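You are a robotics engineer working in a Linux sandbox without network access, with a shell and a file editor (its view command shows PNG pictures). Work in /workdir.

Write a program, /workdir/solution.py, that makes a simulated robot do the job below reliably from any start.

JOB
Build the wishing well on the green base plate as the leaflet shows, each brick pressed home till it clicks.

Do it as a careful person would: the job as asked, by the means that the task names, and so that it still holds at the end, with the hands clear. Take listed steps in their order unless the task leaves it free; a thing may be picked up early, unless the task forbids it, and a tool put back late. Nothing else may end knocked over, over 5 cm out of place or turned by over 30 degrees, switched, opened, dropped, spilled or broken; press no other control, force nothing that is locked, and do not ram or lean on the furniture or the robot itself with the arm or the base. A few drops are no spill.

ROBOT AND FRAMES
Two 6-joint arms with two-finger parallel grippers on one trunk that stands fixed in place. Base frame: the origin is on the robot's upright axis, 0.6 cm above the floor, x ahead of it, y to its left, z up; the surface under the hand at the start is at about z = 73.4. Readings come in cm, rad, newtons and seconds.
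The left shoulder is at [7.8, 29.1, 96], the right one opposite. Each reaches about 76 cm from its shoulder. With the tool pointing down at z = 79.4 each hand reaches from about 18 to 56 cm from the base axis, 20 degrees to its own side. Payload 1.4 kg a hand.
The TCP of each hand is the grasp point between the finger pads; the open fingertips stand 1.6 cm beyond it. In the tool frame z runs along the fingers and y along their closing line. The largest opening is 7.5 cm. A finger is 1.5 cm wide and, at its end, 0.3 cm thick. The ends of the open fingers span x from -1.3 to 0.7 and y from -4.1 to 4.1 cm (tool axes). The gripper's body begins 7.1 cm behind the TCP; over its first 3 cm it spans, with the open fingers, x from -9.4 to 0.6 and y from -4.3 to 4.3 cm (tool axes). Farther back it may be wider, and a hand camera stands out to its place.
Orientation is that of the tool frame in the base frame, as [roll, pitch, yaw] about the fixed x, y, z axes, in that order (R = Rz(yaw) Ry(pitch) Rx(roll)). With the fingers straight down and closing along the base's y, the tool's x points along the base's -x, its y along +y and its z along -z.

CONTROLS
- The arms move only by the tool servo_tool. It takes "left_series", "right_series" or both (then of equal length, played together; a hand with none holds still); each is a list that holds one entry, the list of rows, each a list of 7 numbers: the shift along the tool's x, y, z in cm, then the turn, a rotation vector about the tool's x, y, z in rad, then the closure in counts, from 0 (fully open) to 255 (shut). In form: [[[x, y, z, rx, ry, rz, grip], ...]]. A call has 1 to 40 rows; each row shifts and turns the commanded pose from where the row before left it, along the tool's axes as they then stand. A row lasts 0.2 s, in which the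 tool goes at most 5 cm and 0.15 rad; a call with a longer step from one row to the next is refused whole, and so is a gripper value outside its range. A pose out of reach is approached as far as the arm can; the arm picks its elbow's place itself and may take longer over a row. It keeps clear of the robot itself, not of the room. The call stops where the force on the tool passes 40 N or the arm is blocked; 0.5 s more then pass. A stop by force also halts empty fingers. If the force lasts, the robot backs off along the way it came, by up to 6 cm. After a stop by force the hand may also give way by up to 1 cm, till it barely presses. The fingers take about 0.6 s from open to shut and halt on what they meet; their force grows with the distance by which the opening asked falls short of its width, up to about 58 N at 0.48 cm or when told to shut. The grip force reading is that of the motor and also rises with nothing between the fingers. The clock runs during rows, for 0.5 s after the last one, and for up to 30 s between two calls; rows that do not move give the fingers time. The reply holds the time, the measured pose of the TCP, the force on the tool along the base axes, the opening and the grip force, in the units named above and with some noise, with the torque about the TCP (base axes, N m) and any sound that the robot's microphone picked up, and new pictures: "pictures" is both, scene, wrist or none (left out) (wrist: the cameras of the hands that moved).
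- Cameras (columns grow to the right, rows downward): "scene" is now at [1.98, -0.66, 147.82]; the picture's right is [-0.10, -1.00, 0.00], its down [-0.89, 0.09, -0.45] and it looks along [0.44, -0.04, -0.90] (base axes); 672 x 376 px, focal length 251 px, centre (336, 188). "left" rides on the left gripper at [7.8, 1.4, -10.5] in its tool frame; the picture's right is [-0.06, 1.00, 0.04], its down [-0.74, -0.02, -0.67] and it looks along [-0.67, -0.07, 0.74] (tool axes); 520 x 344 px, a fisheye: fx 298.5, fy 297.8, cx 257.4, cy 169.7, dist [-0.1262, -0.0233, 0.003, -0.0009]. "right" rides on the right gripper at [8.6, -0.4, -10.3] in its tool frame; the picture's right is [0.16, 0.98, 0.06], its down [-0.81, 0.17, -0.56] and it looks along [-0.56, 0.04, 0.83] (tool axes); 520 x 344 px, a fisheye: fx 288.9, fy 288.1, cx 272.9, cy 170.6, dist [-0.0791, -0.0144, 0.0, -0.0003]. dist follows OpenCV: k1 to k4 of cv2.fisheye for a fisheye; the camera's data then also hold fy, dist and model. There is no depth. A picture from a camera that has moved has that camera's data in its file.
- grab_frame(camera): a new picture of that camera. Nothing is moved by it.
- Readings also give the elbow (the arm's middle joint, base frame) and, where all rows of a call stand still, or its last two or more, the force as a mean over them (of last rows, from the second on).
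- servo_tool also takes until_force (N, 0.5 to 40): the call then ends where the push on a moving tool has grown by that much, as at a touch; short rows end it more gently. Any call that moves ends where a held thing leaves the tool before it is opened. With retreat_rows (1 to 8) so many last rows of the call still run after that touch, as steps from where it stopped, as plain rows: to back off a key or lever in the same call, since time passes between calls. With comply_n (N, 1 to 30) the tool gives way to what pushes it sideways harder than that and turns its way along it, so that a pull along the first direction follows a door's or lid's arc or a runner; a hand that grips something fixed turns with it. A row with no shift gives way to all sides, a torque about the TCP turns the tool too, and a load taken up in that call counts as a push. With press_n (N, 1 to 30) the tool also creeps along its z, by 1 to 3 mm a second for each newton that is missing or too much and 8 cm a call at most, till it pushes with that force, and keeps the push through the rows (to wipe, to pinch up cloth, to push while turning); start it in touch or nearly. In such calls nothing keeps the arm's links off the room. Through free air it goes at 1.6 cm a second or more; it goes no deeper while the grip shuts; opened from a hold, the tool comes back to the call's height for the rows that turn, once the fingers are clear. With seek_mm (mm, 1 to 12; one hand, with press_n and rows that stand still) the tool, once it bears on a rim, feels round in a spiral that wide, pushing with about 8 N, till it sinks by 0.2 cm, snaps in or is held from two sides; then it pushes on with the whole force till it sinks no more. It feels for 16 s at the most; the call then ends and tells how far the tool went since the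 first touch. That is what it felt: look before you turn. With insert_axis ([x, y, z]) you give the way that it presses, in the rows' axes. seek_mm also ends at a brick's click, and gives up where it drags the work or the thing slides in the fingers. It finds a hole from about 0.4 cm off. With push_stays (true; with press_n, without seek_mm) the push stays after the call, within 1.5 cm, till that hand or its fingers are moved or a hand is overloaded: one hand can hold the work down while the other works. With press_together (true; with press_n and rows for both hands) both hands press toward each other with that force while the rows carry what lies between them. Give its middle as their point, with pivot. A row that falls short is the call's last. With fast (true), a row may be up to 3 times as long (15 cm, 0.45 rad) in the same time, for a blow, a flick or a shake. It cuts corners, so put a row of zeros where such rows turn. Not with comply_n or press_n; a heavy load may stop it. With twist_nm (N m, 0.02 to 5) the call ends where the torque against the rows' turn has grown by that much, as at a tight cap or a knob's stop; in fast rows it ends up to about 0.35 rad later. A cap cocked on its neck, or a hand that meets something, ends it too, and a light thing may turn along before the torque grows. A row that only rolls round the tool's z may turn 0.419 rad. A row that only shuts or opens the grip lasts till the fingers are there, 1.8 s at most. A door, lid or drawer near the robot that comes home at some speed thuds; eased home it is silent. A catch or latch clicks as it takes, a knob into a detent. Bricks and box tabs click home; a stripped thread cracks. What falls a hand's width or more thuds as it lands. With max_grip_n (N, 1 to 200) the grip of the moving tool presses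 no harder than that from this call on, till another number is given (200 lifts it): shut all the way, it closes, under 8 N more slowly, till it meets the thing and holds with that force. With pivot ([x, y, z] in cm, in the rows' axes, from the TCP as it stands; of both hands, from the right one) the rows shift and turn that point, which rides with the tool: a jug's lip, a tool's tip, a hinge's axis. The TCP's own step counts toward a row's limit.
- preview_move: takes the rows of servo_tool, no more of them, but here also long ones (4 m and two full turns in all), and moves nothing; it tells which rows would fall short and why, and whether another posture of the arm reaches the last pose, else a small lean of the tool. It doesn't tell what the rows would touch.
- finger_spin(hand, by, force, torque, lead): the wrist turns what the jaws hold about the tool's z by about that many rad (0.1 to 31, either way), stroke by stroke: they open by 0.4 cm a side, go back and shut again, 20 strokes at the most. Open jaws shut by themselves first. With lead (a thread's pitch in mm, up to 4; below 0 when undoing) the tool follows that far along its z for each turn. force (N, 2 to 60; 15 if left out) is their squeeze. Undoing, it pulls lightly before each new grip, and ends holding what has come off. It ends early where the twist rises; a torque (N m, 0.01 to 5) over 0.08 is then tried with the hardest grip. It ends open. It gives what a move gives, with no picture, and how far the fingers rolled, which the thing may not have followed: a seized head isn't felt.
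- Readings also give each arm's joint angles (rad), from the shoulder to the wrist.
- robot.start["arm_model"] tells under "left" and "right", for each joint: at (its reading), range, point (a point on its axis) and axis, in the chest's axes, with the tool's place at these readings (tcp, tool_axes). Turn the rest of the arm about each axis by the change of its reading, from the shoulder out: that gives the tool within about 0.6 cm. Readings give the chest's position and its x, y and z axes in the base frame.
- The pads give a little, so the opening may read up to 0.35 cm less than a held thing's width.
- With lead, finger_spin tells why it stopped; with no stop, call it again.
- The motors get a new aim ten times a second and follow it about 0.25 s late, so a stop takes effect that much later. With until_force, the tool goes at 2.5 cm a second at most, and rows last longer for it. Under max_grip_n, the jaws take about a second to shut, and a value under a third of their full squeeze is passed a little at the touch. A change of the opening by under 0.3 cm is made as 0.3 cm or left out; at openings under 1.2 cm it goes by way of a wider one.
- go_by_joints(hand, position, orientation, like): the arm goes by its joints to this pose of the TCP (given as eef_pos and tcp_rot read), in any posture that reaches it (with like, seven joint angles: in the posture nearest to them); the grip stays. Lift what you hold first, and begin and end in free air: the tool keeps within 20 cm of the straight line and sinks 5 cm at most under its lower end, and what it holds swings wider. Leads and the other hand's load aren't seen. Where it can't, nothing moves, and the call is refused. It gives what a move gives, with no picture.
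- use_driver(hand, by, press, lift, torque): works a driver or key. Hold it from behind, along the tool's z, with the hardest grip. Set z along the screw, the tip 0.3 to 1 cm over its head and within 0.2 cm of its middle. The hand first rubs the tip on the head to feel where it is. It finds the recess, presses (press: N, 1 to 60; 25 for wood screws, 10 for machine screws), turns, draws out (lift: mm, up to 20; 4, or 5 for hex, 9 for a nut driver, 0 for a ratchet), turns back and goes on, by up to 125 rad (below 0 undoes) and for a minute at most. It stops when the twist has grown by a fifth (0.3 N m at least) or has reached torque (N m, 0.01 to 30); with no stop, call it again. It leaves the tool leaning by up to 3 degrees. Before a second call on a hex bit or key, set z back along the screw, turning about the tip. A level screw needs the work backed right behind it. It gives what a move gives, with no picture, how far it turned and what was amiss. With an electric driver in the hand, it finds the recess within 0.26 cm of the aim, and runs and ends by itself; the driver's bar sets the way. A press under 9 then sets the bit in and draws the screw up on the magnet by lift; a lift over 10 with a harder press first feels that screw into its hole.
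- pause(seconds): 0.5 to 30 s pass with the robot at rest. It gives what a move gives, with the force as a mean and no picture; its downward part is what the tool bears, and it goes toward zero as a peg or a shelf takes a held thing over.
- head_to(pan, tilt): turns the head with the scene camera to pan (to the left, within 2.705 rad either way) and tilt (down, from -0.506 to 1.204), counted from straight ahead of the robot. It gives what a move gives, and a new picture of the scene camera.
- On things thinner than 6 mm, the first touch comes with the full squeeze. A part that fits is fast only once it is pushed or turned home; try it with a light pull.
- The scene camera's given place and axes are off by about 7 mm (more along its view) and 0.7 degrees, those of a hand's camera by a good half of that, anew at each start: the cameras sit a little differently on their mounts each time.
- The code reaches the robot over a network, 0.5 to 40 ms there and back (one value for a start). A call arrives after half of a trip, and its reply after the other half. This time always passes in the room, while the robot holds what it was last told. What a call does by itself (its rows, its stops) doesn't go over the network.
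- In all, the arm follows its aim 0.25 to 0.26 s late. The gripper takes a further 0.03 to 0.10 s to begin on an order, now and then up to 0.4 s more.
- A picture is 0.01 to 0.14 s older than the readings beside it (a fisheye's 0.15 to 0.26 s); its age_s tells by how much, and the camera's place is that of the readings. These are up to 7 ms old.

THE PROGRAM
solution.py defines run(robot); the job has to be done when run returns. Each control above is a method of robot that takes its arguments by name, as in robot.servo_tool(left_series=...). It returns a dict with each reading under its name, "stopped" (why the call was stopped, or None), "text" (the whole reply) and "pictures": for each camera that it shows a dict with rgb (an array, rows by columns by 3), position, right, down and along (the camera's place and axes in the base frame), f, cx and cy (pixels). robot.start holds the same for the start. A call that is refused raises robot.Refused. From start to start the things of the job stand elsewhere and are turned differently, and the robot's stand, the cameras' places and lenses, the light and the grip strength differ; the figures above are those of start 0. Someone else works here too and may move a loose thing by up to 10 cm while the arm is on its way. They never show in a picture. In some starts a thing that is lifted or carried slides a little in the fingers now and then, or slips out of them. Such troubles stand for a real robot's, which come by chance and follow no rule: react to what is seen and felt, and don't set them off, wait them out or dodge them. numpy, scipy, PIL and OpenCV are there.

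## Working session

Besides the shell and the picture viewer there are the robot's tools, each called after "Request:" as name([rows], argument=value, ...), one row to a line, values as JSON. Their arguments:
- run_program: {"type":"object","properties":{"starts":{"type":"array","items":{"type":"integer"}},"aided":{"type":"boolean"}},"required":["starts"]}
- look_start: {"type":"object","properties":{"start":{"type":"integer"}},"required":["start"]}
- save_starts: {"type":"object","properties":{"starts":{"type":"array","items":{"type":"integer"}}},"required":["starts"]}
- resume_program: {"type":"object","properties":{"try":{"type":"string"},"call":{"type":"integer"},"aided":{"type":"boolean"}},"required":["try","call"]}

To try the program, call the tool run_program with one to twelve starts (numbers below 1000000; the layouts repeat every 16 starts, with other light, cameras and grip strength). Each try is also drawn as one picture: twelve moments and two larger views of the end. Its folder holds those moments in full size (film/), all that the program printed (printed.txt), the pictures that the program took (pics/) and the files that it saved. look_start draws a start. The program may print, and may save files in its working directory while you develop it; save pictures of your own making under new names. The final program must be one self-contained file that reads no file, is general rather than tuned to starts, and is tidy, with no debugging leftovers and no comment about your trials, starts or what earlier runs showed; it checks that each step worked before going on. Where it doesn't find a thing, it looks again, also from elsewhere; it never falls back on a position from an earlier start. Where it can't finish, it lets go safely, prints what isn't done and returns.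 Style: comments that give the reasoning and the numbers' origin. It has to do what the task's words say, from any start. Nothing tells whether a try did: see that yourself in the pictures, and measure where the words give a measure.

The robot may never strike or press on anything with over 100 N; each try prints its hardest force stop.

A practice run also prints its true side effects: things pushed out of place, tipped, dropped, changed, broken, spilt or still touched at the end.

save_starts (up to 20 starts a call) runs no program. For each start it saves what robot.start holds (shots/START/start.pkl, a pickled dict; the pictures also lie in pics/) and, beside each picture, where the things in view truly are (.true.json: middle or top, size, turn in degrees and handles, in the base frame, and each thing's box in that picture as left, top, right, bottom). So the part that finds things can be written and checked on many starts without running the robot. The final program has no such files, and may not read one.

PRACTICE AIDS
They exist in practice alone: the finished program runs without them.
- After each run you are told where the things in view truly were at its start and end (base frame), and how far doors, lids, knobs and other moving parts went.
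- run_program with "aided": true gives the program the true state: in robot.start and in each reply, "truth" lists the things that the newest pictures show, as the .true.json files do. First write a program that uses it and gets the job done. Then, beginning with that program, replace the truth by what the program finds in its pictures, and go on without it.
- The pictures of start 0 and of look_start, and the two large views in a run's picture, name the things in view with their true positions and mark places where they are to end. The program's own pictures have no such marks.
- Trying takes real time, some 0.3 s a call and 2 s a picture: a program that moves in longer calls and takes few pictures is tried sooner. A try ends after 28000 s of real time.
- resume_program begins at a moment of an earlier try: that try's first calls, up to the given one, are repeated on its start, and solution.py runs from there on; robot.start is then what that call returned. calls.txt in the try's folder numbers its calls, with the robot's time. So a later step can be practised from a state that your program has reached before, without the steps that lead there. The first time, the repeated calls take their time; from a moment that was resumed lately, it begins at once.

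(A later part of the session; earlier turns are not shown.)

```bash
cd /workdir; cat src/p1_geometry.py src/p2_shapes.py src/p6_arm.py
```

```text
import re
from collections import namedtuple
from contextlib import suppress
from functools import cache, cached_property
from itertools import product

import cv2
import numpy as np
from scipy import ndimage
from scipy.optimize import least_squares
from scipy.spatial.transform import Rotation

# --------------------------------------------------------------------------------------
# Poses (4 x 4 matrices; cm and rad)
# --------------------------------------------------------------------------------------

DEG = np.pi / 180
UP = np.array([0.0, 0.0, 1.0])
DOWN = np.diag([-1.0, 1.0, -1.0])  # the tool's axes with the fingers straight down


def rot(vector):
    return cv2.Rodrigues(np.asarray(vector, float))[0]


def rotvec(R):
    return Rotation.from_matrix(R).as_rotvec()


def rot_x(angle):
    return rot([angle, 0, 0])


def rot_y(angle):
    return rot([0, angle, 0])


def rot_z(angle):
    return rot([0, 0, angle])


def pose(R=np.eye(3), p=(0, 0, 0)):
    T = np.eye(4)
    T[:3, :3], T[:3, 3] = R, p
    return T


def shift(x, y, z):
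    return pose(p=(x, y, z))


def raised(T, height):
    return shift(0, 0, height) @ T


def inv(T):
    return pose(T[:3, :3].T, -T[:3, :3].T @ T[:3, 3])


def apply(T, points):
    return np.asarray(points, float) @ T[:3, :3].T + T[:3, 3]


def nudge(step):
    """The pose made of a shift (first three numbers) and a rotation vector."""
    return pose(rot(step[3:]), step[:3])


def offset(A, B):
    """The step from A to B in A's axes, so that A @ nudge(step) is B."""
    D = inv(A) @ B
    return np.r_[D[:3, 3], rotvec(D[:3, :3])]


def yaw_of(T):
    return np.arctan2(T[1, 0] - T[0, 1], T[0, 0] + T[1, 1])


def tilt_of(T):
    return np.arccos(np.clip(T[2, 2], -1, 1))


def wrap(angle, period=2 * np.pi):
    return (angle + period / 2) % period - period / 2


def norm(vector):
    return float(np.linalg.norm(vector))


# --------------------------------------------------------------------------------------
# The bricks and the model of the leaflet
# --------------------------------------------------------------------------------------

# The set is of the common double size: studs 1.6 cm apart, a brick three plates high.
PITCH, PLATE_H, BRICK_H = 1.6, 0.64, 1.92
STUD_R, BORE_R, STUD_H = 0.46, 0.28, 0.42
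SEAM = 0.008  # each side stands back this far from the grid
SLOPE_LIP = 0.62  # the upright edge at a slope's low end


class Solid:
    """A convex body, given by planes n.x <= d, or an upright cylinder, with studs on top.

    A brick's frame lies in the middle of its underside, with z up and x along its length;
    a slope falls toward +x."""

    def __init__(self, planes, corners, radius=None, studs=None, height=0.0):
        self.planes = np.array(planes, np.float32)
        self.corners = np.array(corners, float)
        self.radius, self.studs, self.height = radius, studs, height

    def cast(self, eye, rays):
        """For rays (3 x n) from the eye: distance, face number and two shading values."""
        eye = eye.astype(np.float32)
        along = self.planes[:, :3] @ rays + np.float32(1e-9)
        reach = (self.planes[:, 3] - self.planes[:, :3] @ eye)[:, None] / along
        enter = np.where(along < 0, reach, -np.inf)
        face, near = enter.argmax(0), enter.max(0)
        far = np.where(along > 0, reach, np.inf).min(0)
        shade = np.full((2, len(near)), np.nan, np.float32)  # NaN marks a flat face
        if self.radius:
            first, last = cross_circle(eye[:2, None], rays[:2], self.radius)
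            side = first > near
            near, far = np.maximum(near, first), np.minimum(far, last)
            face[side] = 2
            shade[:, side] = (eye[:2, None] + near[side] * rays[:2, side]) / self.radius
        near[(near > far) | (near <= 0)] = np.inf
        if self.studs:
            self.cast_studs(eye, rays, near, face, shade)
        return near, face, shade

    def cast_studs(self, eye, rays, near, face, shade):
        """Adds the hollow studs: faces 8 (wall), 9 (rim), 10 (bore) and 11 (bore's floor)."""
        (x0, nx), (y0, ny) = self.studs
        fall = rays[2] - np.float32(1e-7)
        top, foot = (self.height + STUD_H - eye[2]) / fall, (self.height - eye[2]) / fall
        if nx * ny <= 4 and eye[2] < 0.4 * norm(eye):  # seen from the side: try each stud
            centres = [np.float32([[x0 + i * PITCH], [y0 + j * PITCH]])
                       for i in range(nx) for j in range(ny)]
        else:  # seen from above, a ray can only meet the stud that it passes nearest to
            first = np.float32([[x0], [y0]])
            cell = np.rint((eye[:2, None] + (top + foot) / 2 * rays[:2] - first) / PITCH)
            centres = [first + PITCH * np.clip(cell, 0, np.float32([[nx - 1], [ny - 1]]))]
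        for centre in centres:
            start = np.broadcast_to(eye[:2, None] - centre, rays[:2].shape)
            enter, leave = cross_circle(start, rays[:2], STUD_R)
            at = np.maximum(enter, np.minimum(top, foot))
            hit = np.flatnonzero((at < np.minimum(leave, np.maximum(top, foot))) & (at < near))
            spot = start[:, hit] + at[hit] * rays[:2, hit]
            radius = np.hypot(*spot) + 1e-6
            wall = enter[hit] > top[hit]
            bore = ~wall & (radius < BORE_R)
            back = cross_circle(start[:, hit], rays[:2, hit], BORE_R)[1]
            floor = bore & (back > foot[hit])
            # The rim is rounded off to both sides, so its shading turns with the radius.
            lean = np.where(wall, 1, (2 * radius - STUD_R - BORE_R) / (STUD_R - BORE_R))
            inside = (start[:, hit] + np.minimum(back, foot[hit]) * rays[:2, hit]) / BORE_R
            near[hit] = at[hit]
            face[hit] = 9 - wall + bore + floor.astype(int)
            shade[:, hit] = np.where(bore, inside, spot / radius * lean)


def cross_circle(start, rays, radius):
    """Where rays in the plane enter and leave a circle about the origin."""
    a = rays[0] ** 2 + rays[1] ** 2 + np.float32(1e-9)
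    middle = -(start[0] * rays[0] + start[1] * rays[1]) / a
    room = radius ** 2 - (start[0] * rays[1] - start[1] * rays[0]) ** 2 / a
    half = np.where(room > 0, np.sqrt(np.abs(room) / a), np.float32(-1e6))
    return middle - half, middle + half


def box_planes(x0, x1, y0, y1, z0, z1):
    return [(0, 0, 1, z1), (0, 0, -1, -z0), (1, 0, 0, x1), (-1, 0, 0, -x0),
            (0, 1, 0, y1), (0, -1, 0, -y0)]


def box_corners(x0, x1, y0, y1, z0, z1):
    return [(x, y, z) for x in (x0, x1) for y in (y0, y1) for z in (z0, z1)]


class Kind(Solid):
    """A kind of brick. It looks the same again after a turn by its period."""

    def __init__(self, name, colour, nx, ny, height, form="box"):
        self.name, self.colour, self.form = name, colour, form
        self.half = hx, hy = nx * PITCH / 2 - SEAM, ny * PITCH / 2 - SEAM
        self.period = 2 * np.pi if form == "slope" else np.pi / 2 if nx == ny else np.pi
        self.top = height + (0 if form == "tile" else STUD_H)
        planes = box_planes(-hx, hx, -hy, hy, 0, height)
        studs = [((1 - nx) * PITCH / 2, nx), ((1 - ny) * PITCH / 2, ny)]
        if form == "slope":
            planes.append(((height - SLOPE_LIP) / hx, 0, 1, height))
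            studs[0] = (-PITCH / 2, 1)
        super().__init__(planes[:2] if form == "round" else planes,
                         box_corners(-hx, hx, -hy, hy, 0, self.top),
                         hx if form == "round" else None,
                         None if form == "tile" else studs, height)


BASE = Kind("green base plate", "green", 8, 8, PLATE_H)
TILE = Kind("blue tile", "blue", 2, 2, PLATE_H, "tile")
LONG = Kind("grey 2x6 brick", "grey", 6, 2, BRICK_H)
GREY = Kind("grey 2x2 brick", "grey", 2, 2, BRICK_H)
WHITE = Kind("white round brick", "white", 2, 2, BRICK_H, "round")
PINK = Kind("pink round brick", "pink", 2, 2, BRICK_H, "round")
BEAM = Kind("brown 2x6 plate", "brown", 6, 2, PLATE_H)
PURPLE = Kind("purple 2x2 brick", "purple", 2, 2, BRICK_H)
SLOPE = Kind("purple slope", "purple", 2, 2, BRICK_H, "slope")
YELLOW = Kind("yellow round brick", "yellow", 2, 2, BRICK_H, "round")


def seat(x, y, plates, turn=0.0):
    """A brick's pose on the base plate: studs from its middle and height in plates."""
    return pose(rot_z(turn), (x * PITCH, y * PITCH, plates * PLATE_H))


# Steps 2 to 10 of the leaflet, in its order (step 1 is the base plate itself).
LEAFLET = [
    (2, TILE, seat(0, 0, 1)),
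    (3, LONG, seat(0, 2, 1)), (3, LONG, seat(0, -2, 1)),
    (4, GREY, seat(2, 0, 1)), (4, GREY, seat(-2, 0, 1)),
    (5, WHITE, seat(2, 0, 4)), (5, WHITE, seat(-2, 0, 4)),
    (6, PINK, seat(2, 0, 7)), (6, PINK, seat(-2, 0, 7)),
    (7, BEAM, seat(0, 0, 10)),
    (8, PURPLE, seat(0, 0, 11)), (8, SLOPE, seat(2, 0, 11)), (8, SLOPE, seat(-2, 0, 11, np.pi)),
    (9, SLOPE, seat(1, 0, 14)), (9, SLOPE, seat(-1, 0, 14, np.pi)),
    (10, YELLOW, seat(0, 0, 17)),
]

# A finger in the tool's frame, measured in pictures: its end, its straight edge toward the
# camera, the slanting edge at its back, and its thickness, which grows in two stretches
# (thickness carried on to the end, growth for each cm).
TIP_Z, FINGER_FRONT, FINGER_BACK, FINGER_SLANT = 1.6, 0.6, -0.7, 0.717
FINGER_TAPERS = ((0.258, 0.182), (-0.376, 0.416))


def finger_solid(side, thickness, growth):
    planes = [(0, 0, 1, TIP_Z), (0, 0, -1, 8), (1, 0, 0, FINGER_FRONT), (0, -side, 0, 0),
              (-1, 0, FINGER_SLANT, FINGER_SLANT * TIP_Z - FINGER_BACK),
              (0, side, growth, thickness + growth * TIP_Z)]
    root = side * (thickness + growth * (8 + TIP_Z))
    return Solid(planes, box_corners(FINGER_BACK, FINGER_FRONT, 0, side * 0.3, TIP_Z, TIP_Z)
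                 + box_corners(-8, FINGER_FRONT, 0, root, -8, -8))


FINGERS = [(side, finger_solid(side, *taper)) for side in (1, -1) for taper in FINGER_TAPERS]
# A box round the fingers' roots and their rails, which hide the rest of the picture.
PALM = Solid(box_planes(-9.4, 0.7, -7, 7, -8, -5.5), box_corners(-9.4, 0.7, -7, 7, -8, -5.5))


def finger_parts(opening):
    """The fingers as (solid, pose in the tool's frame, number shared by one finger)."""
    return [(solid, shift(0, side * opening / 2, 0), ("finger", side)) for side, solid in FINGERS]


# --------------------------------------------------------------------------------------
# Moving an arm
# --------------------------------------------------------------------------------------

# Each joint acts as a spring toward its aim (N cm per rad, from the force readings under
# load), and its friction stops it about this short of the aim (rad).
STIFFNESS = np.array([8000, 8000, 8000, 1000, 1000, 1000])
FRICTION = np.array([0.0027, 0.0062, 0.0032, 0.0023, 0.003, 0.003])
WIDEST = 7.5  # the fingers' opening


class Trouble(Exception):
    """A step has not worked out. It may be tried again after a new look."""


def tool_tip(T):
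    return apply(T, [0, 0, TIP_Z])


def bearing(arm, point):
    x, y, _ = point - arm_base(arm.side)
    return np.arctan2(y, x)


class Arm:
    """One arm. Its poses are true ones, as far as the joints' bias is known."""

    def __init__(self, robot, name, side):
        self.robot, self.name, self.side = robot, name, side
        self.bias = np.zeros(6)  # the true angles less the read ones
        self.sag = np.zeros(6)  # how far the joints rest from their aim, friction apart
        self.gap = WIDEST  # the opening that the next move asks for
        self.load = None  # the brick in the fingers, with its pose in the tool's frame
        self.sounds = []
        self.read(robot.start)
        self.aim, self.adrift = self.stated, False
        picture = robot.start["pictures"][name]
        self.lens = Lens(picture)
        self.stated_mount = self.mount = inv(self.stated) @ camera_pose(picture)

    def read(self, reply):
        turn = Rotation.from_euler("xyz", reply[self.name + "_tcp_rot"])
        self.stated = pose(turn.as_matrix(), reply[self.name + "_eef_pos"])
        self.q = posture(self.side, self.stated)
        self.opening = reply[self.name + "_opening"]
        self.support = reply[self.name + "_contact_force"][2]
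        self.sounds += re.findall("click|pop", str(reply.get("heard")))

    @property
    def pose(self):
        return tool_pose(self.side, self.q + self.bias)

    def angles(self, T):
        """What the joints read with the tool truly at T."""
        return posture(self.side, T) - self.bias

    def leeway(self, T):
        q = posture(self.side, T)
        return min(leeway(q), leeway(q - self.bias))

    def play(self, postures=(), pace=2.0, still=0, pictures="none"):
        """Moves the aim through these joint angles at that pace (cm a row), then waits."""
        closure, rows, aims = int(round(255 * (1 - self.gap / WIDEST))), [], [self.aim]
        for q in postures:
            start = posture(self.side, aims[-1])
            end = np.clip(q + self.sag, LOWEST - 0.03, HIGHEST + 0.03)
            step = offset(aims[-1], tool_pose(self.side, end))
            count = int(max(norm(step[:3]) / pace, norm(step[3:]) / 0.12)) + 1
            aims += [tool_pose(self.side, q) for q in np.linspace(start, end, count + 1)[1:]]
        aims += [aims[-1]] * still
        for before, after in zip(aims, aims[1:]):
            rows.append([*map(float, offset(before, after)), closure])
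        for first in range(0, len(rows), 40):
            part = rows[first:first + 40]
            reply = self.robot.servo_tool(**{self.name + "_series": [part]}, pictures=pictures)
            self.read(reply)
            self.aim = aims[first + len(part)]
            fell_short = re.search("out of reach|would meet", reply["text"])
            if reply["stopped"] or fell_short:
                self.aim = self.stated
                self.adrift = "now the measured" not in reply["text"]
                raise Trouble(f"the {self.name} arm stopped ({reply['stopped'] or fell_short[0]})")
        return reply

    def regain_aim(self):
        """Rows count from the last aim, which a broken-off call leaves unknown: this sets it."""
        if self.adrift:
            self.aim = raised(self.stated, 0.5)
            angles = Rotation.from_matrix(self.aim[:3, :3]).as_euler("xyz")
            with suppress(self.robot.Refused):
                self.read(self.robot.go_by_joints(hand=self.name, position=self.aim[:3, 3].tolist(),
                                                  orientation=angles.tolist()))
                self.adrift = False

    def learn_sag(self, before):
        """After a move through free air: what friction does not explain of the lag is sag."""
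        lag = posture(self.side, self.aim) - self.q - self.sag
        friction = np.where(np.abs(self.q - before) > 0.003, np.sign(self.q - before) * FRICTION,
                            np.clip(lag, -FRICTION, FRICTION))
        self.sag = self.sag + 0.3 * np.clip(lag - friction, -0.015, 0.015)

    def move(self, *path, pace=2.0):
        """Goes straight from pose to pose, and ends in free air."""
        postures, before = [], self.q
        start = tool_pose(self.side, posture(self.side, self.aim) - self.sag + self.bias)
        for A, B in zip((start,) + path, path):
            step = offset(A, B)
            shares = np.linspace(0, 1, int(norm(step[:3]) / pace * 1.1) + 2)[1:]
            postures += [self.angles(A @ nudge(step * share)) for share in shares]
        self.play(postures, pace)
        self.learn_sag(([before] + postures)[-2])

    def settle(self, T, free=True):
        """Makes a short, exact move: each joint aims beyond its goal by what friction takes."""
        before, goal = self.q, self.angles(T)
        self.play([goal + np.clip(3 * (goal - before), -FRICTION, FRICTION)], pace=0.9)
        if free:
            self.learn_sag(before)

    def sink(self, T):
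        """Lowers the tool to T in steps that press with a few newtons at the most.

        Returns whether something bore it on the way. Friction alone can hold the arm back or
        show as a force, so it takes both signs together."""
        step = 0.7
        for _ in range(14):
            before = self.pose[2, 3] - T[2, 3]
            self.settle(raised(T, max(before - step, 0.7 - step)), free=False)
            left = self.pose[2, 3] - T[2, 3]
            if left < 0.2:
                break
            if before - left < min(step, before) - 0.3 or before - left < 0.1:
                if self.support > 2.4 or step > 1.4:
                    return True
                step += 0.3
        return False

    def push(self, force, point, q=None, pace=0.6, still=0):
        """Winds the joints' springs up from the angles q, so that the point pushes with just
        that force. Aiming straight beyond it would also push sideways, on so soft a wrist."""
        wrench = np.r_[force, np.cross(point - self.pose[:3, 3], force)]
        torques = jacobian(self.side, self.q + self.bias).T @ wrench
        self.play([(self.q if q is None else q) + torques / STIFFNESS], pace, still)

    def grip(self, gap):
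        self.gap = gap
        self.play(still=1)

    def look(self):
        """A picture with the arm at rest."""
        picture = self.play(still=1, pictures="wrist")["pictures"][self.name]
        hand = moved(inv(self.mount), finger_parts(self.opening) + [(PALM, np.eye(4), "palm")])
        return View(picture, self.lens, self.pose @ self.mount, hand)

    def find_mount(self, view):
        """Finds where the camera truly sits from the dark fingers in its picture."""
        bright = cv2.GaussianBlur(view.rgb, (0, 0), 1).max(2)
        rows, cols = np.array(bright.shape) // 5
        dark = bright < cv2.threshold(bright[rows:-rows, cols:-cols], 0, 1, cv2.THRESH_OTSU)[0]
        fingers, tool = finger_parts(self.opening), inv(self.stated_mount)

        def prior(T):
            return offset(self.stated_mount, inv(T)) / [0.5, 0.5, 0.7, 0.005, 0.005, 0.005]

        tool, share = view.fit_outline(fingers, tool, dark & ~green_mask(view), prior,
                                       [(PALM, tool, "palm")])
        tool, gain = view.fit(fingers, tool, prior, [(PALM, tool, "palm")])
        return inv(tool), share * gain
```

```bash
cd /workdir; cat src/p7_find.py src/p8_plan.py src/p9_site.py
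```

```text
# --------------------------------------------------------------------------------------
# Finding loose bricks in a hand's picture
# --------------------------------------------------------------------------------------

SHAPES = [[TILE], [LONG], [BEAM], [SLOPE], [PURPLE, GREY], [YELLOW, PINK, WHITE]]
# The range of each colour in the terms of colour_of, wide enough for glare and colour casts.
COLOURS = {
    "blue": ((-9, 0.5), (-140, -92), (0.25, 9)),
    "purple": ((-9, 0.2), (-92, -30), (0.22, 9)),
    "pink": ((-1.3, 9), (-30, 38), (0.14, 9)),
    "yellow": ((-9, 9), (60, 105), (0.8, 9)),
    "brown": ((-9, -0.5), (-10, 80), (0.05, 0.8)),
    "grey": ((-1.9, 0.2), (-180, 180), (0, 0.22)),
    "white": ((-0.7, 9), (-180, 180), (0, 0.25)),
}
GOOD_MATCH = 0.4  # true bricks give 0.55 to 0.9, chance patterns about 0.3


class Brick:
    def __init__(self, kind, T, score=0.0):
        self.kind, self.pose, self.score = kind, T, score

    @property
    def middle(self):
        return apply(self.pose, [0, 0, self.kind.height / 2])

    @property
    def bottom(self):
        return apply(self.pose, self.kind.corners)[:, 2].min()

    @property
    def top(self):
        return apply(self.pose, self.kind.corners)[:, 2].max()

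    def overlaps(self, other):
        """Whether the two would have to take up the same room."""
        first, second = (apply(b.pose, np.outer(np.linspace(-1, 1, 5), [np.ptp(b.kind.half), 0, 0])
                               + [0, 0, b.kind.height / 2]) for b in (self, other))
        return np.linalg.norm((first[:, None] - second)[..., :2], axis=-1).min() < 2.5


def busy_spots(view, tray):
    """Places with edges of all directions close together, as studs and corners have them.

    The rim and the wood's grain run one way only, and so drop out."""
    field, frame = view.edges(1), raised(tray.frame, 1.0)
    flat = table_map(view, frame, np.dstack([field, np.linalg.norm(field, axis=-1)]))
    flat = cv2.GaussianBlur(flat, (0, 0), 1.3 / CELL)
    busy = flat[..., 2] - np.hypot(flat[..., 0], flat[..., 1])
    busy[busy < 0.85 * cv2.dilate(busy, np.ones((11, 11)))] = 0  # a peak's flanks
    while busy.max() > 0.13:
        peak = np.unravel_index(busy.argmax(), busy.shape)
        yield apply(frame, [AHEAD[peak], ACROSS[peak], 0.5])
        busy[np.hypot(AHEAD - AHEAD[peak], ACROSS - ACROSS[peak]) < 3] = 0


def resting(kind, R, point, ground):
    """The pose of a brick, turned by R, that rests on the ground with its middle over a point."""
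    T = pose(R, point - R @ [0, 0, kind.height / 2])
    return raised(T, ground - apply(T, kind.corners)[:, 2].min())


def match_near(view, kind, T, reach):
    """Searches round T (base frame). Returns the match, and the pose shifted along the ground."""
    match, seen = view.search(kind, inv(view.camera) @ T, reach)
    eye, before = view.camera[:3, 3], Brick(kind, T).middle
    ray = Brick(kind, view.camera @ seen).middle - eye
    return match, shift(*eye + ray * (before - eye)[2] / min(ray[2], -1) - before) @ T


def colour_of(view, shape, T):
    """Brightness against the surroundings, hue (degrees) and chroma of a shape at T.

    Glare only ever whitens, so the darker and the more colourful pixels are the ones to go by."""
    parts = moved(T, alone(shape))
    low, high = view.window(parts, 1, 12)
    region = np.s_[low[1]:high[1], low[0]:high[0]]
    body = np.uint8(Drawing(view.lens, 1, (*low, *high), parts).label > 0)
    inside = cv2.erode(body, np.ones((3, 3))) * view.free[region] > 0
    around = (1 - cv2.dilate(body, np.ones((7, 7)))) * view.free[region] > 0
    if min(inside.sum(), around.sum()) < 50:
        return np.full(3, np.nan)
    tone, ground = (np.log(np.float32(view.rgb[region][zone]) + 12) @ OPPONENT.T
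                    for zone in (inside, around))
    strength = tone[:, 1:] @ np.median(tone[:, 1:], axis=0)
    red, yellow = tone[strength >= np.percentile(strength, 60), 1:].mean(0)
    return (np.percentile(tone[:, 0], 35) - np.percentile(ground[:, 0], 70),
            np.arctan2(yellow, red) / DEG, np.hypot(red, yellow))


def kind_by_colour(view, kinds, T):
    """Which of these kinds of one shape has the colour that is seen at T (camera's frame)."""
    if view.shows(kinds[0], T) > 0.75:
        colour = colour_of(view, kinds[0], T)
        for kind in kinds:
            low, high = np.transpose(COLOURS[kind.colour])
            if (low <= colour).all() and (colour <= high).all():
                return kind
    return None


def best(entries):
    return max(entries, key=lambda entry: entry[0])


def brick_at(view, kinds, point, ground):
    """The brick of this shape that lies about the point, if there is one."""
    shape = kinds[0]
    reach, step = (4.5, 9 * DEG) if shape.half[0] > 2 else (2.2, 22.5 * DEG)
    turns = [rot_z(yaw) for yaw in np.arange(step / 2, shape.period, step)]
    for reach, needed in ((reach, 0.2), (1.7, 0.27)):  # the second time, in the right perspective
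        match, T = best(match_near(view, shape, resting(shape, R, point, ground), reach)
                        for R in turns)
        point = Brick(shape, T).middle
        T = inv(view.camera) @ T
        if match < needed or not kind_by_colour(view, kinds, T):
            return None
    T, gain = view.fit(alone(shape), T, near_to(T, [1, 1, 0.5, 0.01, 0.01, 0.2]), view.hand)
    match, kind = view.search(shape, T, 0)[0], kind_by_colour(view, kinds, T)
    if match < GOOD_MATCH or not kind:
        return None
    b = Brick(kind, view.camera @ T, gain * match ** 2); b.match = match
    return b


def find_bricks(view, tray, wanted, known):
    """The bricks at the wanted places. Of rivals for a place, the one that explains most stays."""
    spots = list(busy_spots(view, tray))
    spots += [point for point in known if all(norm((point - spot)[:2]) > 1.5 for spot in spots)]
    rivals = [brick_at(view, kinds, point, tray.ground(point))
              for point in filter(wanted, spots) for kinds in SHAPES]
    found = []
    for brick in sorted(filter(None, rivals), key=lambda brick: -brick.score):
        if not any(brick.overlaps(other) for other in found):
            found.append(brick)
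    return found


# --------------------------------------------------------------------------------------
# Room for the hand, and the choice of a grasp
# --------------------------------------------------------------------------------------

class Obstacles:
    """Boxes (pose of the middle, half sizes, whether it is a cylinder) to keep clear of."""

    def __init__(self, boxes):
        self.inverse = np.array([inv(T)[:3] for T, _, _ in boxes])
        self.half = np.array([half for _, half, _ in boxes], float)[:, :, None]
        self.round = np.array([is_round for _, _, is_round in boxes])

    def gaps(self, T, balls):
        """For each box, its distance from the nearest of some balls (x, y, z, radius) at T."""
        local = self.inverse[:, :, :3] @ apply(T, balls[:, :3]).T + self.inverse[:, :, 3:]
        local[self.round, 0] = np.hypot(local[self.round, 0], local[self.round, 1])
        local[self.round, 1] = 0
        beyond = np.abs(local) - self.half
        distance = np.linalg.norm(beyond.clip(0), axis=1) + beyond.max(1).clip(max=0)
        return (distance - balls[:, 3]).min(1)

    def gap(self, T, balls):
        return self.gaps(T, balls).min()


def brick_boxes(kind, T):
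    """A brick's body and the block of its studs."""
    is_round, (hx, hy), inset = kind.form == "round", kind.half, PITCH / 2 - STUD_R
    return [(T @ shift(0, 0, kind.height / 2), (hx, hy, kind.height / 2), is_round),
            (T @ shift(0, 0, kind.top / 2), (hx - inset, hy - inset, kind.top / 2), is_round)]


def brick_balls(kind, T=np.eye(4)):
    """Points all round a brick."""
    (hx, hy), count = kind.half, 7 if kind.half[0] > 2 else 3
    points = list(product(np.linspace(-hx, hx, count), (-hy, 0, hy), (0, kind.height)))
    return np.c_[apply(T, points), np.zeros(len(points))]


# The robot's own cross beam, which carries the shoulders.
ROBOT_BOXES = [(shift(0, 0, 69), (14.7, 41, 20), False)]


def tray_boxes(tray):
    """The tray's rim, and the leaflet, whose foot is 3 cm behind it and which leans back."""
    hx, hy = tray.half
    leaflet = tray.frame @ shift(hx + 3, 0, -TRAY_FLOOR) @ pose(rot_y(30 * DEG))
    return ([(tray.frame @ shift(way * hx, 0, 0), (0.35, hy, TRAY_RIM), False) for way in (-1, 1)]
            + [(tray.frame @ shift(0, way * hy, 0), (hx, 0.35, TRAY_RIM), False) for way in (-1, 1)]
            + [(leaflet @ shift(10, 0, 15), (10, hy, 15), False)])


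def hand_balls(arm, opening, load=None):
    """The hand as points on the fingers' outer faces and on its load, and as balls (with a
    margin) for the gripper's body and the camera."""
    balls = [(x, y, -6.5, 1.8) for x in (-9, -6, -3, 0) for y in (-4.5, -1.5, 1.5, 4.5)]
    balls += [(*arm.mount[:3, 3], 3.2), (-4.4, 0, -12, 4.5)]
    for up in (0, 0.45, 0.9, 1.4, 2, 3, 4.2, 5.5):
        out = opening / 2 + max(thickness + growth * up for thickness, growth in FINGER_TAPERS)
        across = np.linspace(FINGER_BACK - FINGER_SLANT * up, FINGER_FRONT, 3)
        balls += [(x, way * out, TIP_Z - up, 0) for x in across for way in (-1, 1)]
    return np.concatenate([balls, brick_balls(load.kind, load.pose)]) if load else np.array(balls)


# --------------------------------------------------------------------------------------
# The building site: what stands where, and the ways between
# --------------------------------------------------------------------------------------

TABLE_Z = 73.4  # the task's rough figure; the true height is found in the hands' pictures
BIAS_SPREAD = np.array([1.3, 1.6, 2.2, 2.7, 1.5, 2.2]) * DEG  # makes "2 to 6 degrees" in all


class Site:
    """Knows the arms, the base plate with what is built on it, and the loose bricks."""

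    def __init__(self, robot):
        self.robot = robot
        self.arms = Arm(robot, "left", 1), Arm(robot, "right", -1)
        self.working = list(self.arms)  # the arms that are not parked
        self.plate = self.tray = None
        self.well = [(BASE, np.eye(4), 0)]  # as parts, in the base plate's frame
        self.stock = []

    def obstacles(self, without=None):
        boxes = list(ROBOT_BOXES)
        if self.tray:
            boxes += tray_boxes(self.tray)
            for kind, T, _ in moved(self.plate, self.well):
                boxes += brick_boxes(kind, T)
        for brick in self.stock:
            if brick is not without:
                boxes += brick_boxes(brick.kind, brick.pose)
        return Obstacles(boxes)

    def fly(self, arm, goal):
        """Goes up, over all that is in the way, and straight down to the goal."""
        start, obstacles = arm.pose, self.obstacles()
        balls = hand_balls(arm, max(arm.gap, arm.opening), arm.load)
        ends = posture(arm.side, start), posture(arm.side, goal)
        count = int(max(norm((goal - start)[:2, 3]) / 2.2, np.abs(np.diff(ends, axis=0)).max() / 0.1))
        path = [tool_pose(arm.side, q) for q in np.linspace(*ends, count + 2)]
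        heights = np.linspace(start[2, 3], goal[2, 3], len(path))
        if arm.load:  # a brick is carried no higher than need be
            heights[:] = heights.min()
        for i, T in enumerate(path):
            while (heights[i] < TABLE_Z + 30
                   and obstacles.gap(raised(T, heights[i] - T[2, 3]), balls) < 1.6):
                heights[i] += 0.5
        heights = ndimage.maximum_filter1d(heights, 5)  # the lagging arm cuts corners
        path = [raised(T, height - T[2, 3]) for T, height in zip(path, heights)]
        arm.move(*path, goal, pace=3.2)

    def park(self, arm):
        """Takes the hand out to its side, clear of the table and of the scene camera's view."""
        outward = rot_z(1.3 * arm.side)
        self.fly(arm, pose(outward @ DOWN, arm_base(arm.side) + outward @ [22, 0, -1]))
        self.working.remove(arm)

    def travel(self, arm, goal):
        """Only one arm is over the table at a time, so the two cannot meet."""
        for other in self.working[:]:
            if other is not arm:
                self.park(other)
        self.working = [arm]
        self.fly(arm, goal)

    def gaze(self, arm, point, distance, yaw=None, tilt=0):
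        """Takes a picture with the point that far off and above the fingers in the picture,
        or from the nearest such pose that the arm can take."""
        ahead = bearing(arm, point)
        roll = 0 if yaw is None else wrap(yaw - ahead)
        obstacles, balls = self.obstacles(), hand_balls(arm, WIDEST, arm.load)
        choices = product(range(-20, 50, 5), (0, 4, 8, 13, 20), (1, 0.7, 0.4, 0), (0, -0.4, 0.4))
        for lean, further, share, aside in sorted(choices, key=lambda c: (
                abs(c[0] - tilt) / 15) ** 2 + (c[1] / 5) ** 2 + 5 * (1 - c[2]) + 2 * abs(c[3])):
            ray = arm.lens.rays(arm.lens.centre * (1 + aside, 0.55))
            T = (pose(rot_z(ahead + roll * share) @ rot_y(-lean * DEG) @ DOWN, point)
                 @ shift(*-apply(arm.mount, ray * (distance + further))))
            if (arm.leeway(T) > 0.1 and tool_tip(T)[2] > point[2] + 6
                    and obstacles.gap(T, balls) > 2):
                self.travel(arm, T)
                return arm.look()
        raise Trouble("there is no place to look from")

    def nearest_arm(self, point):
        return min(self.arms, key=lambda arm: norm(point - arm_base(arm.side)))

    def overlook(self):
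        """Finds the base plate and the tray with the scene camera."""
        for arm in self.working[:]:
            self.park(arm)
        frame = shift(45, 0, TABLE_Z + TRAY_FLOOR) if self.plate is None else self.plate
        for pan, tilt in ((0, 1.05), (-0.5, 0.95), (0.5, 0.95)):
            picture = self.robot.head_to(pan=pan, tilt=tilt)["pictures"]["scene"]
            view = View(picture, Lens(picture), camera_pose(picture))
            plate, match = green_square(view, frame)
            if match > 0.45:
                self.plate = plate
                return view
        raise Trouble("the green base plate is nowhere to be seen")

    def see_well(self, view, held=(), lean=0.015):
        """Measures the base plate's pose, with all that is built on it, in a hand's picture."""
        green, hiding = green_mask(view), view.hand + list(held)

        def starts():
            yield pose(rot_z(yaw_of(self.plate)), self.plate[:3, 3])
            yield green_square(view, self.plate)[0]  # it is loose, and may have been moved

        for start in starts():
            T = inv(view.camera) @ start
            prior = near_to(T, [1, 1, 0.7, lean, lean, 0.1])
            T, share = view.fit_outline(alone(BASE), T, green, prior, hiding + moved(T, self.well[1:]))
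            log("   well share %.2f" % share) if share < 0.8 else None
            if share > 0.6:
                T, gain = view.fit(self.well, T, prior, hiding)
                return view.camera @ T
        raise Trouble("the base plate is not where it was")

    def get_bearings(self):
        """Finds each joint's bias, and the base plate's pose, from pictures of the level plate.

        The postures differ widely, so that each joint shows in them."""
        scene = self.overlook()
        self.tray, sights = Tray(scene, self.plate), []
        for arm in sorted(self.arms, key=lambda arm: -norm(self.plate[:3, 3] - arm_base(arm.side))):
            arm.gap, mounts = 5.1, []
            for roll, tilt, distance in ((0, -15, 33), (1.2, 0, 22), (0, 30, 26), (-1.2, 0, 22)):
                middle = self.plate[:3, 3]
                view = self.gaze(arm, middle, distance, bearing(arm, middle) + roll, tilt)
                mounts.append(arm.find_mount(view))
                log(" mount", arm.name, fmt(offset(arm.stated_mount, mounts[-1][0])), mounts[-1][1])
                sights.append((arm, arm.q, inv(view.camera) @ self.see_well(view, lean=0.07)))
            steps = [offset(arm.stated_mount, mount) for mount, _ in mounts]
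            arm.mount = arm.stated_mount @ nudge(np.median(steps, axis=0))
        eye = scene.camera[:3, 3]
        sight_line = (self.plate[:3, 3] - eye) / norm(self.plate[:3, 3] - eye)

        def errors(x):
            plate, bias = pose(rot_z(x[3]), x[:3]), dict(zip(self.arms, x[4:].reshape(2, 6)))
            misfits = [offset(plate, tool_pose(arm.side, q + bias[arm]) @ arm.mount @ seen)
                       / [0.12, 0.12, 0.15, 0.006, 0.006, 0.005] for arm, q, seen in sights]
            return np.r_[np.ravel(misfits), (x[4:].reshape(2, 6) / BIAS_SPREAD).ravel(),
                         np.cross(x[:3] - eye, sight_line) / 1.2]

        fit = least_squares(errors, np.r_[self.plate[:3, 3], yaw_of(self.plate), np.zeros(12)],
                            x_scale="jac", loss="soft_l1")
        log("bearings", fit.x[:4], np.degrees(fit.x[4:]).round(1), "cost", fit.cost, "worst", np.abs(fit.fun).max())
        log(fit.fun[:48].reshape(8, 6).T.round(1))
        if np.abs(fit.fun).max() > 7:
            raise Trouble("the pictures of the base plate disagree")
        for arm, bias in zip(self.arms, fit.x[4:].reshape(2, 6)):
            arm.bias = bias
        # The tray is measured anew, at the true height and with the plate as its landmark.
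        seen_at = eye + sight_line * (fit.x[2] - eye[2]) / sight_line[2]
        scene.camera = shift(*fit.x[:3] - seen_at) @ scene.camera
        self.plate = pose(rot_z(fit.x[3]), fit.x[:3])
        self.tray = Tray(scene, self.plate)

    def scan(self, view, around=None):
        """Brings the list of loose bricks up to date with a picture, or its part round a point."""
        def wanted(point):
            ray = point - view.camera[:3, 3]
            return (norm(ray) < 40 and self.tray.inset(point) > -20
                    and apply(inv(self.tray.frame), point)[0] < self.tray.half[0] + 2
                    and np.abs(apply(inv(self.plate), point)[:2]).max() > 7
                    and (-ray[2] > 0.5 * norm(ray) if around is None else norm(point - around) < 9))

        found = find_bricks(view, self.tray, wanted, [brick.middle for brick in self.stock])
        for old in self.stock[:]:
            T = inv(view.camera) @ old.pose
            rivals = [new for new in found if new.overlaps(old)]
            plain = wanted(old.middle) and norm(T[:3, 3]) < 27 and view.shows(old.kind, T) > 0.9
            if plain or any(new.kind is old.kind or new.score > old.score for new in rivals):
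                self.stock.remove(old)
            else:
                found = [new for new in found if new not in rivals]
        self.stock += found
        return found

    def sweep(self, places, distance, enough):
        """Looks at places (ahead and across in the tray's frame) with the nearer hand."""
        for place in places:
            if enough():
                return
            point = apply(self.tray.frame, [*place, 0])
            arm = self.nearest_arm(point)
            arm.gap = WIDEST
            self.scan(self.gaze(arm, point, distance, yaw_of(self.tray.frame), -10))
            log(" sweep", np.round(place), len(self.stock))
```

```bash
cd /workdir; for s in 0 5; do echo == $s; grep -n "STEP\|TROUBLE\|press\|check\|JAMM\|SLID\|REGRASP\|raked\|set down" runs/021_start$s/exp.txt | sed 's/  */ /g' | cut -c1-140 | tail -42; done
```

```text
== 0
417:1031 check [-0.2 0.4 0.0| 0.2 1.0 0.1] rawz -0.5 m0.66 ['click', 'pop', 'pop', 'click']
418:1031 TROUBLE the yellow round brick does not click
419:1034 check [-0.1 0.2 0.0| 0.1 0.8 0.1] rawz -0.4 m0.67 ['click', 'pop', 'pop', 'click']
420:1041 press 37 [] [-4.3 -1.7 -6.9]
421:1045 check [-0.3 0.3 0.0| 0.1 1.0 0.1] rawz -0.2 m0.65 ['click', 'pop', 'pop', 'click']
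422:1052 press 37 [] [-4.1 -1.9 -7.8]
423:1056 check [ 0.0 0.2 0.0|-0.2 0.9 -0.3] rawz -0.4 m0.66 ['click', 'pop', 'pop', 'click']
424:1063 press 37 [] [-4.9 -0.9 -7.2]
425:1067 check [-0.1 0.3 0.0|-0.0 1.1 0.5] rawz -0.8 m0.64 ['click', 'pop', 'pop', 'click']
426:1074 press 37 [] [-3.8 -2.7 -6.8]
427:1078 check [-0.1 0.2 0.0|-0.1 1.0 0.1] rawz -0.4 m0.65 ['click', 'pop', 'pop', 'click']
428:1078 TROUBLE the yellow round brick does not click
429:1081 check [-0.4 0.3 0.0| 0.4 1.6 0.2] rawz -0.8 m0.67 ['click', 'pop', 'pop', 'click']
430:1088 press 37 [] [-4.5 -2.1 -7.4]
431:1092 check [-0.2 0.4 0.0| 0.2 1.4 0.0] rawz -0.5 m0.66 ['click', 'pop', 'pop', 'click']
432:1099 press 37 [] [-5.1 -0.6 -7.8]
433:1103 check [-0.1 0.3 0.0|-0.1 0.7 0.6] rawz -0.6 m0.65 ['click', 'pop', 'pop', 'click']
434:1110 press 37 [] [-4. -2.1 -7.2]
435:1114 check [-0.3 0.3 0.0| 0.2 1.1 0.1] rawz -0.2 m0.69 ['click', 'pop', 'pop', 'click']
436:1121 press 37 [] [-4. -1.6 -7.3]
437:1125 check [-0.0 0.4 0.0| 0.5 0.7 0.6] rawz -0.4 m0.67 ['click', 'pop', 'pop', 'click']
438:1125 TROUBLE the yellow round brick does not click
439:1128 check [-0.2 0.2 0.0|-0.1 1.1 0.1] rawz -0.5 m0.69 ['click', 'pop', 'pop', 'click']
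440:1135 press 37 [] [-4.8 -1.2 -7. ]
441:1139 check [-0.1 0.2 0.0|-0.3 0.8 -0.2] rawz -0.3 m0.61 ['click', 'pop', 'pop', 'click']
442:1146 press 37 [] [-4.2 -1.6 -7.1]
443:1150 check [-0.2 0.3 0.0| 0.4 1.2 0.4] rawz -0.6 m0.69 ['click', 'pop', 'pop', 'click']
444:1157 press 37 [] [-3.9 -2.2 -7.2]
445:1161 check [-0.2 0.4 0.0| 0.0 1.1 -0.3] rawz -0.3 m0.64 ['click', 'pop', 'pop', 'click']
446:1168 press 37 [] [-4.3 -1.2 -7.2]
447:1172 check [-0.3 0.3 0.0| 0.0 1.2 -0.1] rawz -0.4 m0.62 ['click', 'pop', 'pop', 'click']
448:1172 TROUBLE the yellow round brick does not click
449:1175 check [-0.2 0.2 0.0|-0.1 1.4 -0.3] rawz -0.7 m0.63 ['click', 'pop', 'pop', 'click']
450:1182 press 37 [] [-4.5 -1.1 -7.2]
451:1186 check [-0.4 0.3 0.0| 0.5 1.8 0.5] rawz -0.7 m0.66 ['click', 'pop', 'pop', 'click']
452:1193 press 37 [] [-4.8 -0.9 -7.4]
453:1197 check [-0.1 0.4 0.0| 0.2 1.2 0.0] rawz -0.5 m0.65 ['click', 'pop', 'pop', 'click']
454:1204 press 37 [] [-4.8 -1.1 -6.8]
455:1208 check [-0.0 0.2 0.0| 0.2 0.9 0.4] rawz -0.3 m0.63 ['click', 'pop', 'pop', 'click']
456:1215 press 37 [] [-4. -2.3 -6.7]
457:1219 check [-0.4 0.2 0.0| 0.0 1.4 0.0] rawz -0.4 m0.68 ['click', 'pop', 'pop', 'click']
458:1219 TROUBLE the yellow round brick does not click
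== 5
414:1032 check [-0.1 -0.1 0.0|-0.3 -0.3 0.5] rawz -0.6 m0.65 ['pop', 'click']
415:1032 TROUBLE the yellow round brick does not click
416:1035 check [-0.3 -0.0 0.0| 0.3 0.5 0.4] rawz -0.8 m0.67 ['pop', 'click']
417:1042 press 37 [] [-6.6 -2.4 -9.5]
418:1046 check [ 0.0 -0.2 0.0|-0.2 -0.0 -0.1] rawz -0.5 m0.68 ['pop', 'click']
419:1054 press 37 [] [-6.2 -1.8 -9.5]
420:1058 check [ 0.2 -0.0 0.0| 0.4 -0.2 -0.0] rawz -0.4 m0.68 ['pop', 'click']
421:1066 press 37 [] [-4.4 -4. -9.7]
422:1070 check [ 0.0 -0.2 0.0| 0.2 -0.2 -0.3] rawz -0.6 m0.71 ['pop', 'click']
423:1078 press 37 [] [-4.1 -3.6 -9.2]
424:1082 check [-0.2 -0.2 0.0| 0.1 0.7 -0.1] rawz -0.8 m0.69 ['pop', 'click']
425:1082 TROUBLE the yellow round brick does not click
426:1085 check [-0.1 -0.0 0.0| 0.4 -0.1 0.3] rawz -0.4 m0.68 ['pop', 'click']
427:1093 press 37 [] [-7.2 -1.9 -9.8]
428:1097 check [-0.1 -0.1 0.0|-0.3 0.2 -0.0] rawz -0.6 m0.63 ['pop', 'click']
429:1104 press 37 [] [ -7.4 -1.1 -10.4]
430:1108 check [-0.1 -0.0 0.0|-0.2 0.1 1.1] rawz -0.5 m0.66 ['pop', 'click']
431:1116 press 37 [] [-7. -0.3 -9.8]
432:1120 check [-0.1 -0.2 0.0|-0.4 0.6 -0.1] rawz -0.9 m0.68 ['pop', 'click']
433:1127 press 37 [] [-6.3 -1.2 -9.7]
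434:1131 check [-0.0 -0.1 0.0|-0.4 0.3 0.4] rawz -0.7 m0.68 ['pop', 'click']
435:1131 TROUBLE the yellow round brick does not click
436:1134 check [-0.3 -0.2 0.0|-0.0 0.1 0.3] rawz -0.4 m0.70 ['pop', 'click']
437:1142 press 37 [] [-6.3 -1.8 -9.6]
438:1146 check [-0.1 0.0 0.0|-0.2 0.1 0.0] rawz -0.6 m0.66 ['pop', 'click']
439:1154 press 37 [] [-7.5 -1.2 -9.7]
440:1158 check [-0.2 -0.1 0.0| 0.3 0.1 0.3] rawz -0.6 m0.66 ['pop', 'click']
441:1166 press 37 [] [-6.5 -3.7 -9.7]
442:1170 check [-0.3 -0.3 0.0|-0.3 0.6 0.0] rawz -1.0 m0.65 ['pop', 'click']
443:1178 press 37 [] [-6.2 -3.7 -9.8]
444:1182 check [-0.1 -0.1 0.0| 0.1 0.1 0.0] rawz -0.7 m0.68 ['pop', 'click']
445:1182 TROUBLE the yellow round brick does not click
446:1185 check [-0.1 -0.0 0.0| 0.0 0.0 -0.3] rawz -0.5 m0.68 ['pop', 'click']
447:1193 press 37 [] [-6.3 -3. -9.9]
448:1197 check [-0.1 0.0 0.0| 0.1 0.1 -0.1] rawz -0.5 m0.67 ['pop', 'click']
449:1205 press 37 [] [ -6.7 0. -10.2]
450:1209 check [-0.2 -0.0 0.0|-0.3 0.0 -0.4] rawz -0.7 m0.70 ['pop', 'click']
451:1217 press 37 [] [ -6.2 -1.9 -10. ]
452:1221 check [-0.1 -0.3 0.0|-0.0 0.2 0.3] rawz -0.6 m0.66 ['pop', 'click']
453:1229 press 37 [] [-6.4 -2.4 -9.9]
454:1233 check [-0.2 -0.4 0.0|-0.4 0.6 -0.1] rawz -0.6 m0.65 ['pop', 'click']
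455:1233 TROUBLE the yellow round brick does not click
```

```bash
cd /workdir; for s in 0 5; do echo == $s; awk '/STEP 10/{f=1} f' runs/021_start$s/exp.txt | sed 's/  */ /g' | cut -c1-170 | head -32; done; grep -h heard runs/021_*/exp.txt | sed 's/^ *[0-9]* *//' | sort | uniq -c | sort -rn | head -20
```

```text
== 0
900 STEP 10 yellow round brick t=1173 cost 0.1 [ 44.16 -35.73 74.16]
904 hover [('yellow round brick', 0.74, array([-0.1, -0.2, 0.1]))]
904 grasp right 10 0 cost 0.1 seat
906 refine [ 0.2 -0.2 0.4|-0.4 -0.2 -0.2] 0.70
912 ground 0.45 room 6.60 F 5.8
913 refine [-3.2 0.5 -0.9| 0.3 0.4 0.4] 0.59
916 shut [-0.9 -0.0 0.6|-0.0 -0.2 0.0] 3.06
918 load [-1.1 0.1 3.2|-0.1 0.8 0.7] m0.44
920 miss [-5.9 -0.5 24.0|-0.2 -0.5 0.1] hand [ 0.7 -0.0 -0.5|-0.4 -0.4 -0.3] m0.42
922 miss [ 1.2 3.1 7.8|-0.0 -0.3 0.4] hand [ 0.1 -0.0 -0.1| 0.2 0.0 -0.2] m0.44
926 miss [ 0.8 1.9 4.0|-0.4 -0.1 0.4] hand [-0.2 -0.0 0.2|-0.0 -0.0 -0.2] m0.45
926 rests [0.6 1.9 4.2]
929 slide 1.2 [-2. -3. -0.8]
931 miss [ 0.3 0.2 3.4|-0.4 0.1 0.4] hand [ 0.0 0.0 -0.1|-0.1 -0.0 0.0] m0.46
931 rests [0.1 0.3 3.6]
934 ! heard: click
934 press 23 ['click'] [-3.1 -0.9 -5.4]
936 ! heard: pop, pop
939 check [ 0.1 0.3 0.0|-0.7 0.8 -0.4] rawz -0.5 m0.62 ['click', 'pop', 'pop']
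944 ! heard: click
947 press 37 [] [-4.5 -1.9 -7.3]
951 check [-0.1 0.2 0.0| 0.1 1.5 0.0] rawz -0.5 m0.64 ['click', 'pop', 'pop', 'click']
958 press 37 [] [-4.6 -1.2 -7.4]
962 check [-0.1 0.3 0.0|-0.1 1.1 0.2] rawz -0.3 m0.68 ['click', 'pop', 'pop', 'click']
969 press 37 [] [-4.8 -1. -7.4]
973 check [ 0.0 0.3 0.0|-0.1 0.7 -0.1] rawz -0.3 m0.66 ['click', 'pop', 'pop', 'click']
980 press 37 [] [-4.3 -2.3 -7. ]
984 check [ 0.1 0.2 0.0|-0.0 1.0 0.1] rawz -0.3 m0.62 ['click', 'pop', 'pop', 'click']
984 TROUBLE the yellow round brick does not click
987 check [-0.3 0.2 0.0| 0.3 1.3 0.5] rawz -0.4 m0.66 ['click', 'pop', 'pop', 'click']
994 press 37 [] [-4.3 -1.3 -7.1]
998 check [-0.2 0.2 0.0|-0.2 0.9 -0.3] rawz -0.3 m0.65 ['click', 'pop', 'pop', 'click']
== 5
925 STEP 10 yellow round brick t=1289 cost 4.7 [56.29 27.53 73.53]
928 hover [('yellow round brick', 0.64, array([-0.1, -0.2, 0.2]))]
928 grasp left 10 0 cost 4.7 [46.26 4.61 73.62]
930 refine [-0.2 -0.9 -0.8| 0.8 0.2 0.1] 0.64
936 ground 0.51 room 2.55 F 2.5
937 refine [-0.1 2.9 -1.0|-0.5 0.3 -1.3] 0.59
940 shut [-0.3 0.0 -0.1|-0.0 -0.0 -0.0] 3.08
942 load [-2.4 -0.2 4.3| 0.0 0.2 -1.0] m0.40
949 set down [ 1.9 -1.0 -2.7|-0.5 -0.4 -0.0]
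951 STEP 10 yellow round brick t=1330 cost 0.1 [46.47 4.63 74.32]
955 hover [('yellow round brick', 0.81, array([0.3, 0.4, 0.6]))]
955 grasp right 15 0 cost 0.1 seat
957 refine [ 0.5 0.2 -0.6|-0.1 -0.7 0.9] 0.76
963 ground 0.47 room 4.32 F 2.9
964 refine [-3.8 -1.7 -0.4|-0.3 -0.4 -0.2] 0.52
968 shut [ 0.5 -0.0 0.7|-0.0 0.2 0.0] 3.08
970 load [-2.0 0.3 4.7|-0.3 2.9 -0.3] m0.44
972 miss [-2.1 3.3 22.3| 0.5 0.3 -0.5] hand [ 0.3 -0.2 -0.5|-0.0 0.3 1.2] m0.41
974 miss [-1.4 -0.5 11.3| 0.4 -0.0 0.2] hand [ 0.1 0.1 -0.1|-0.4 0.1 -0.3] m0.41
978 miss [ 0.3 0.0 3.2| 0.2 -0.5 0.0] hand [-0.4 0.0 0.3| 0.0 0.1 0.1] m0.41
978 rests [0.1 0. 3.3]
981 press 23 [] [-5.6 -0.5 -6.9]
986 check [ 0.2 -0.1 0.3|-0.9 -2.4 -0.5] rawz -0.2 m0.68 []
993 ! heard: pop
994 ! heard: click
995 press 37 ['pop', 'click'] [ -8.4 -0.6 -10.4]
999 check [-0.0 -0.0 0.3| 0.5 -0.5 -0.0] rawz -0.5 m0.67 ['pop', 'click']
1006 press 37 [] [ -7.5 -2.7 -10.5]
1010 check [ 0.0 -0.0 0.0| 0.3 -0.6 0.0] rawz -0.3 m0.65 ['pop', 'click']
1017 press 37 [] [ -7.4 -2.9 -10.1]
1021 check [-0.0 -0.0 0.0|-0.0 0.1 -0.1] rawz -0.4 m0.67 ['pop', 'click']
1028 press 37 [] [-8.5 0.7 -9.9]
     99 !  heard: click
      6 !  heard: pop
      1 !  heard: pop, pop
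      1 !  heard: pop, click, pop
```

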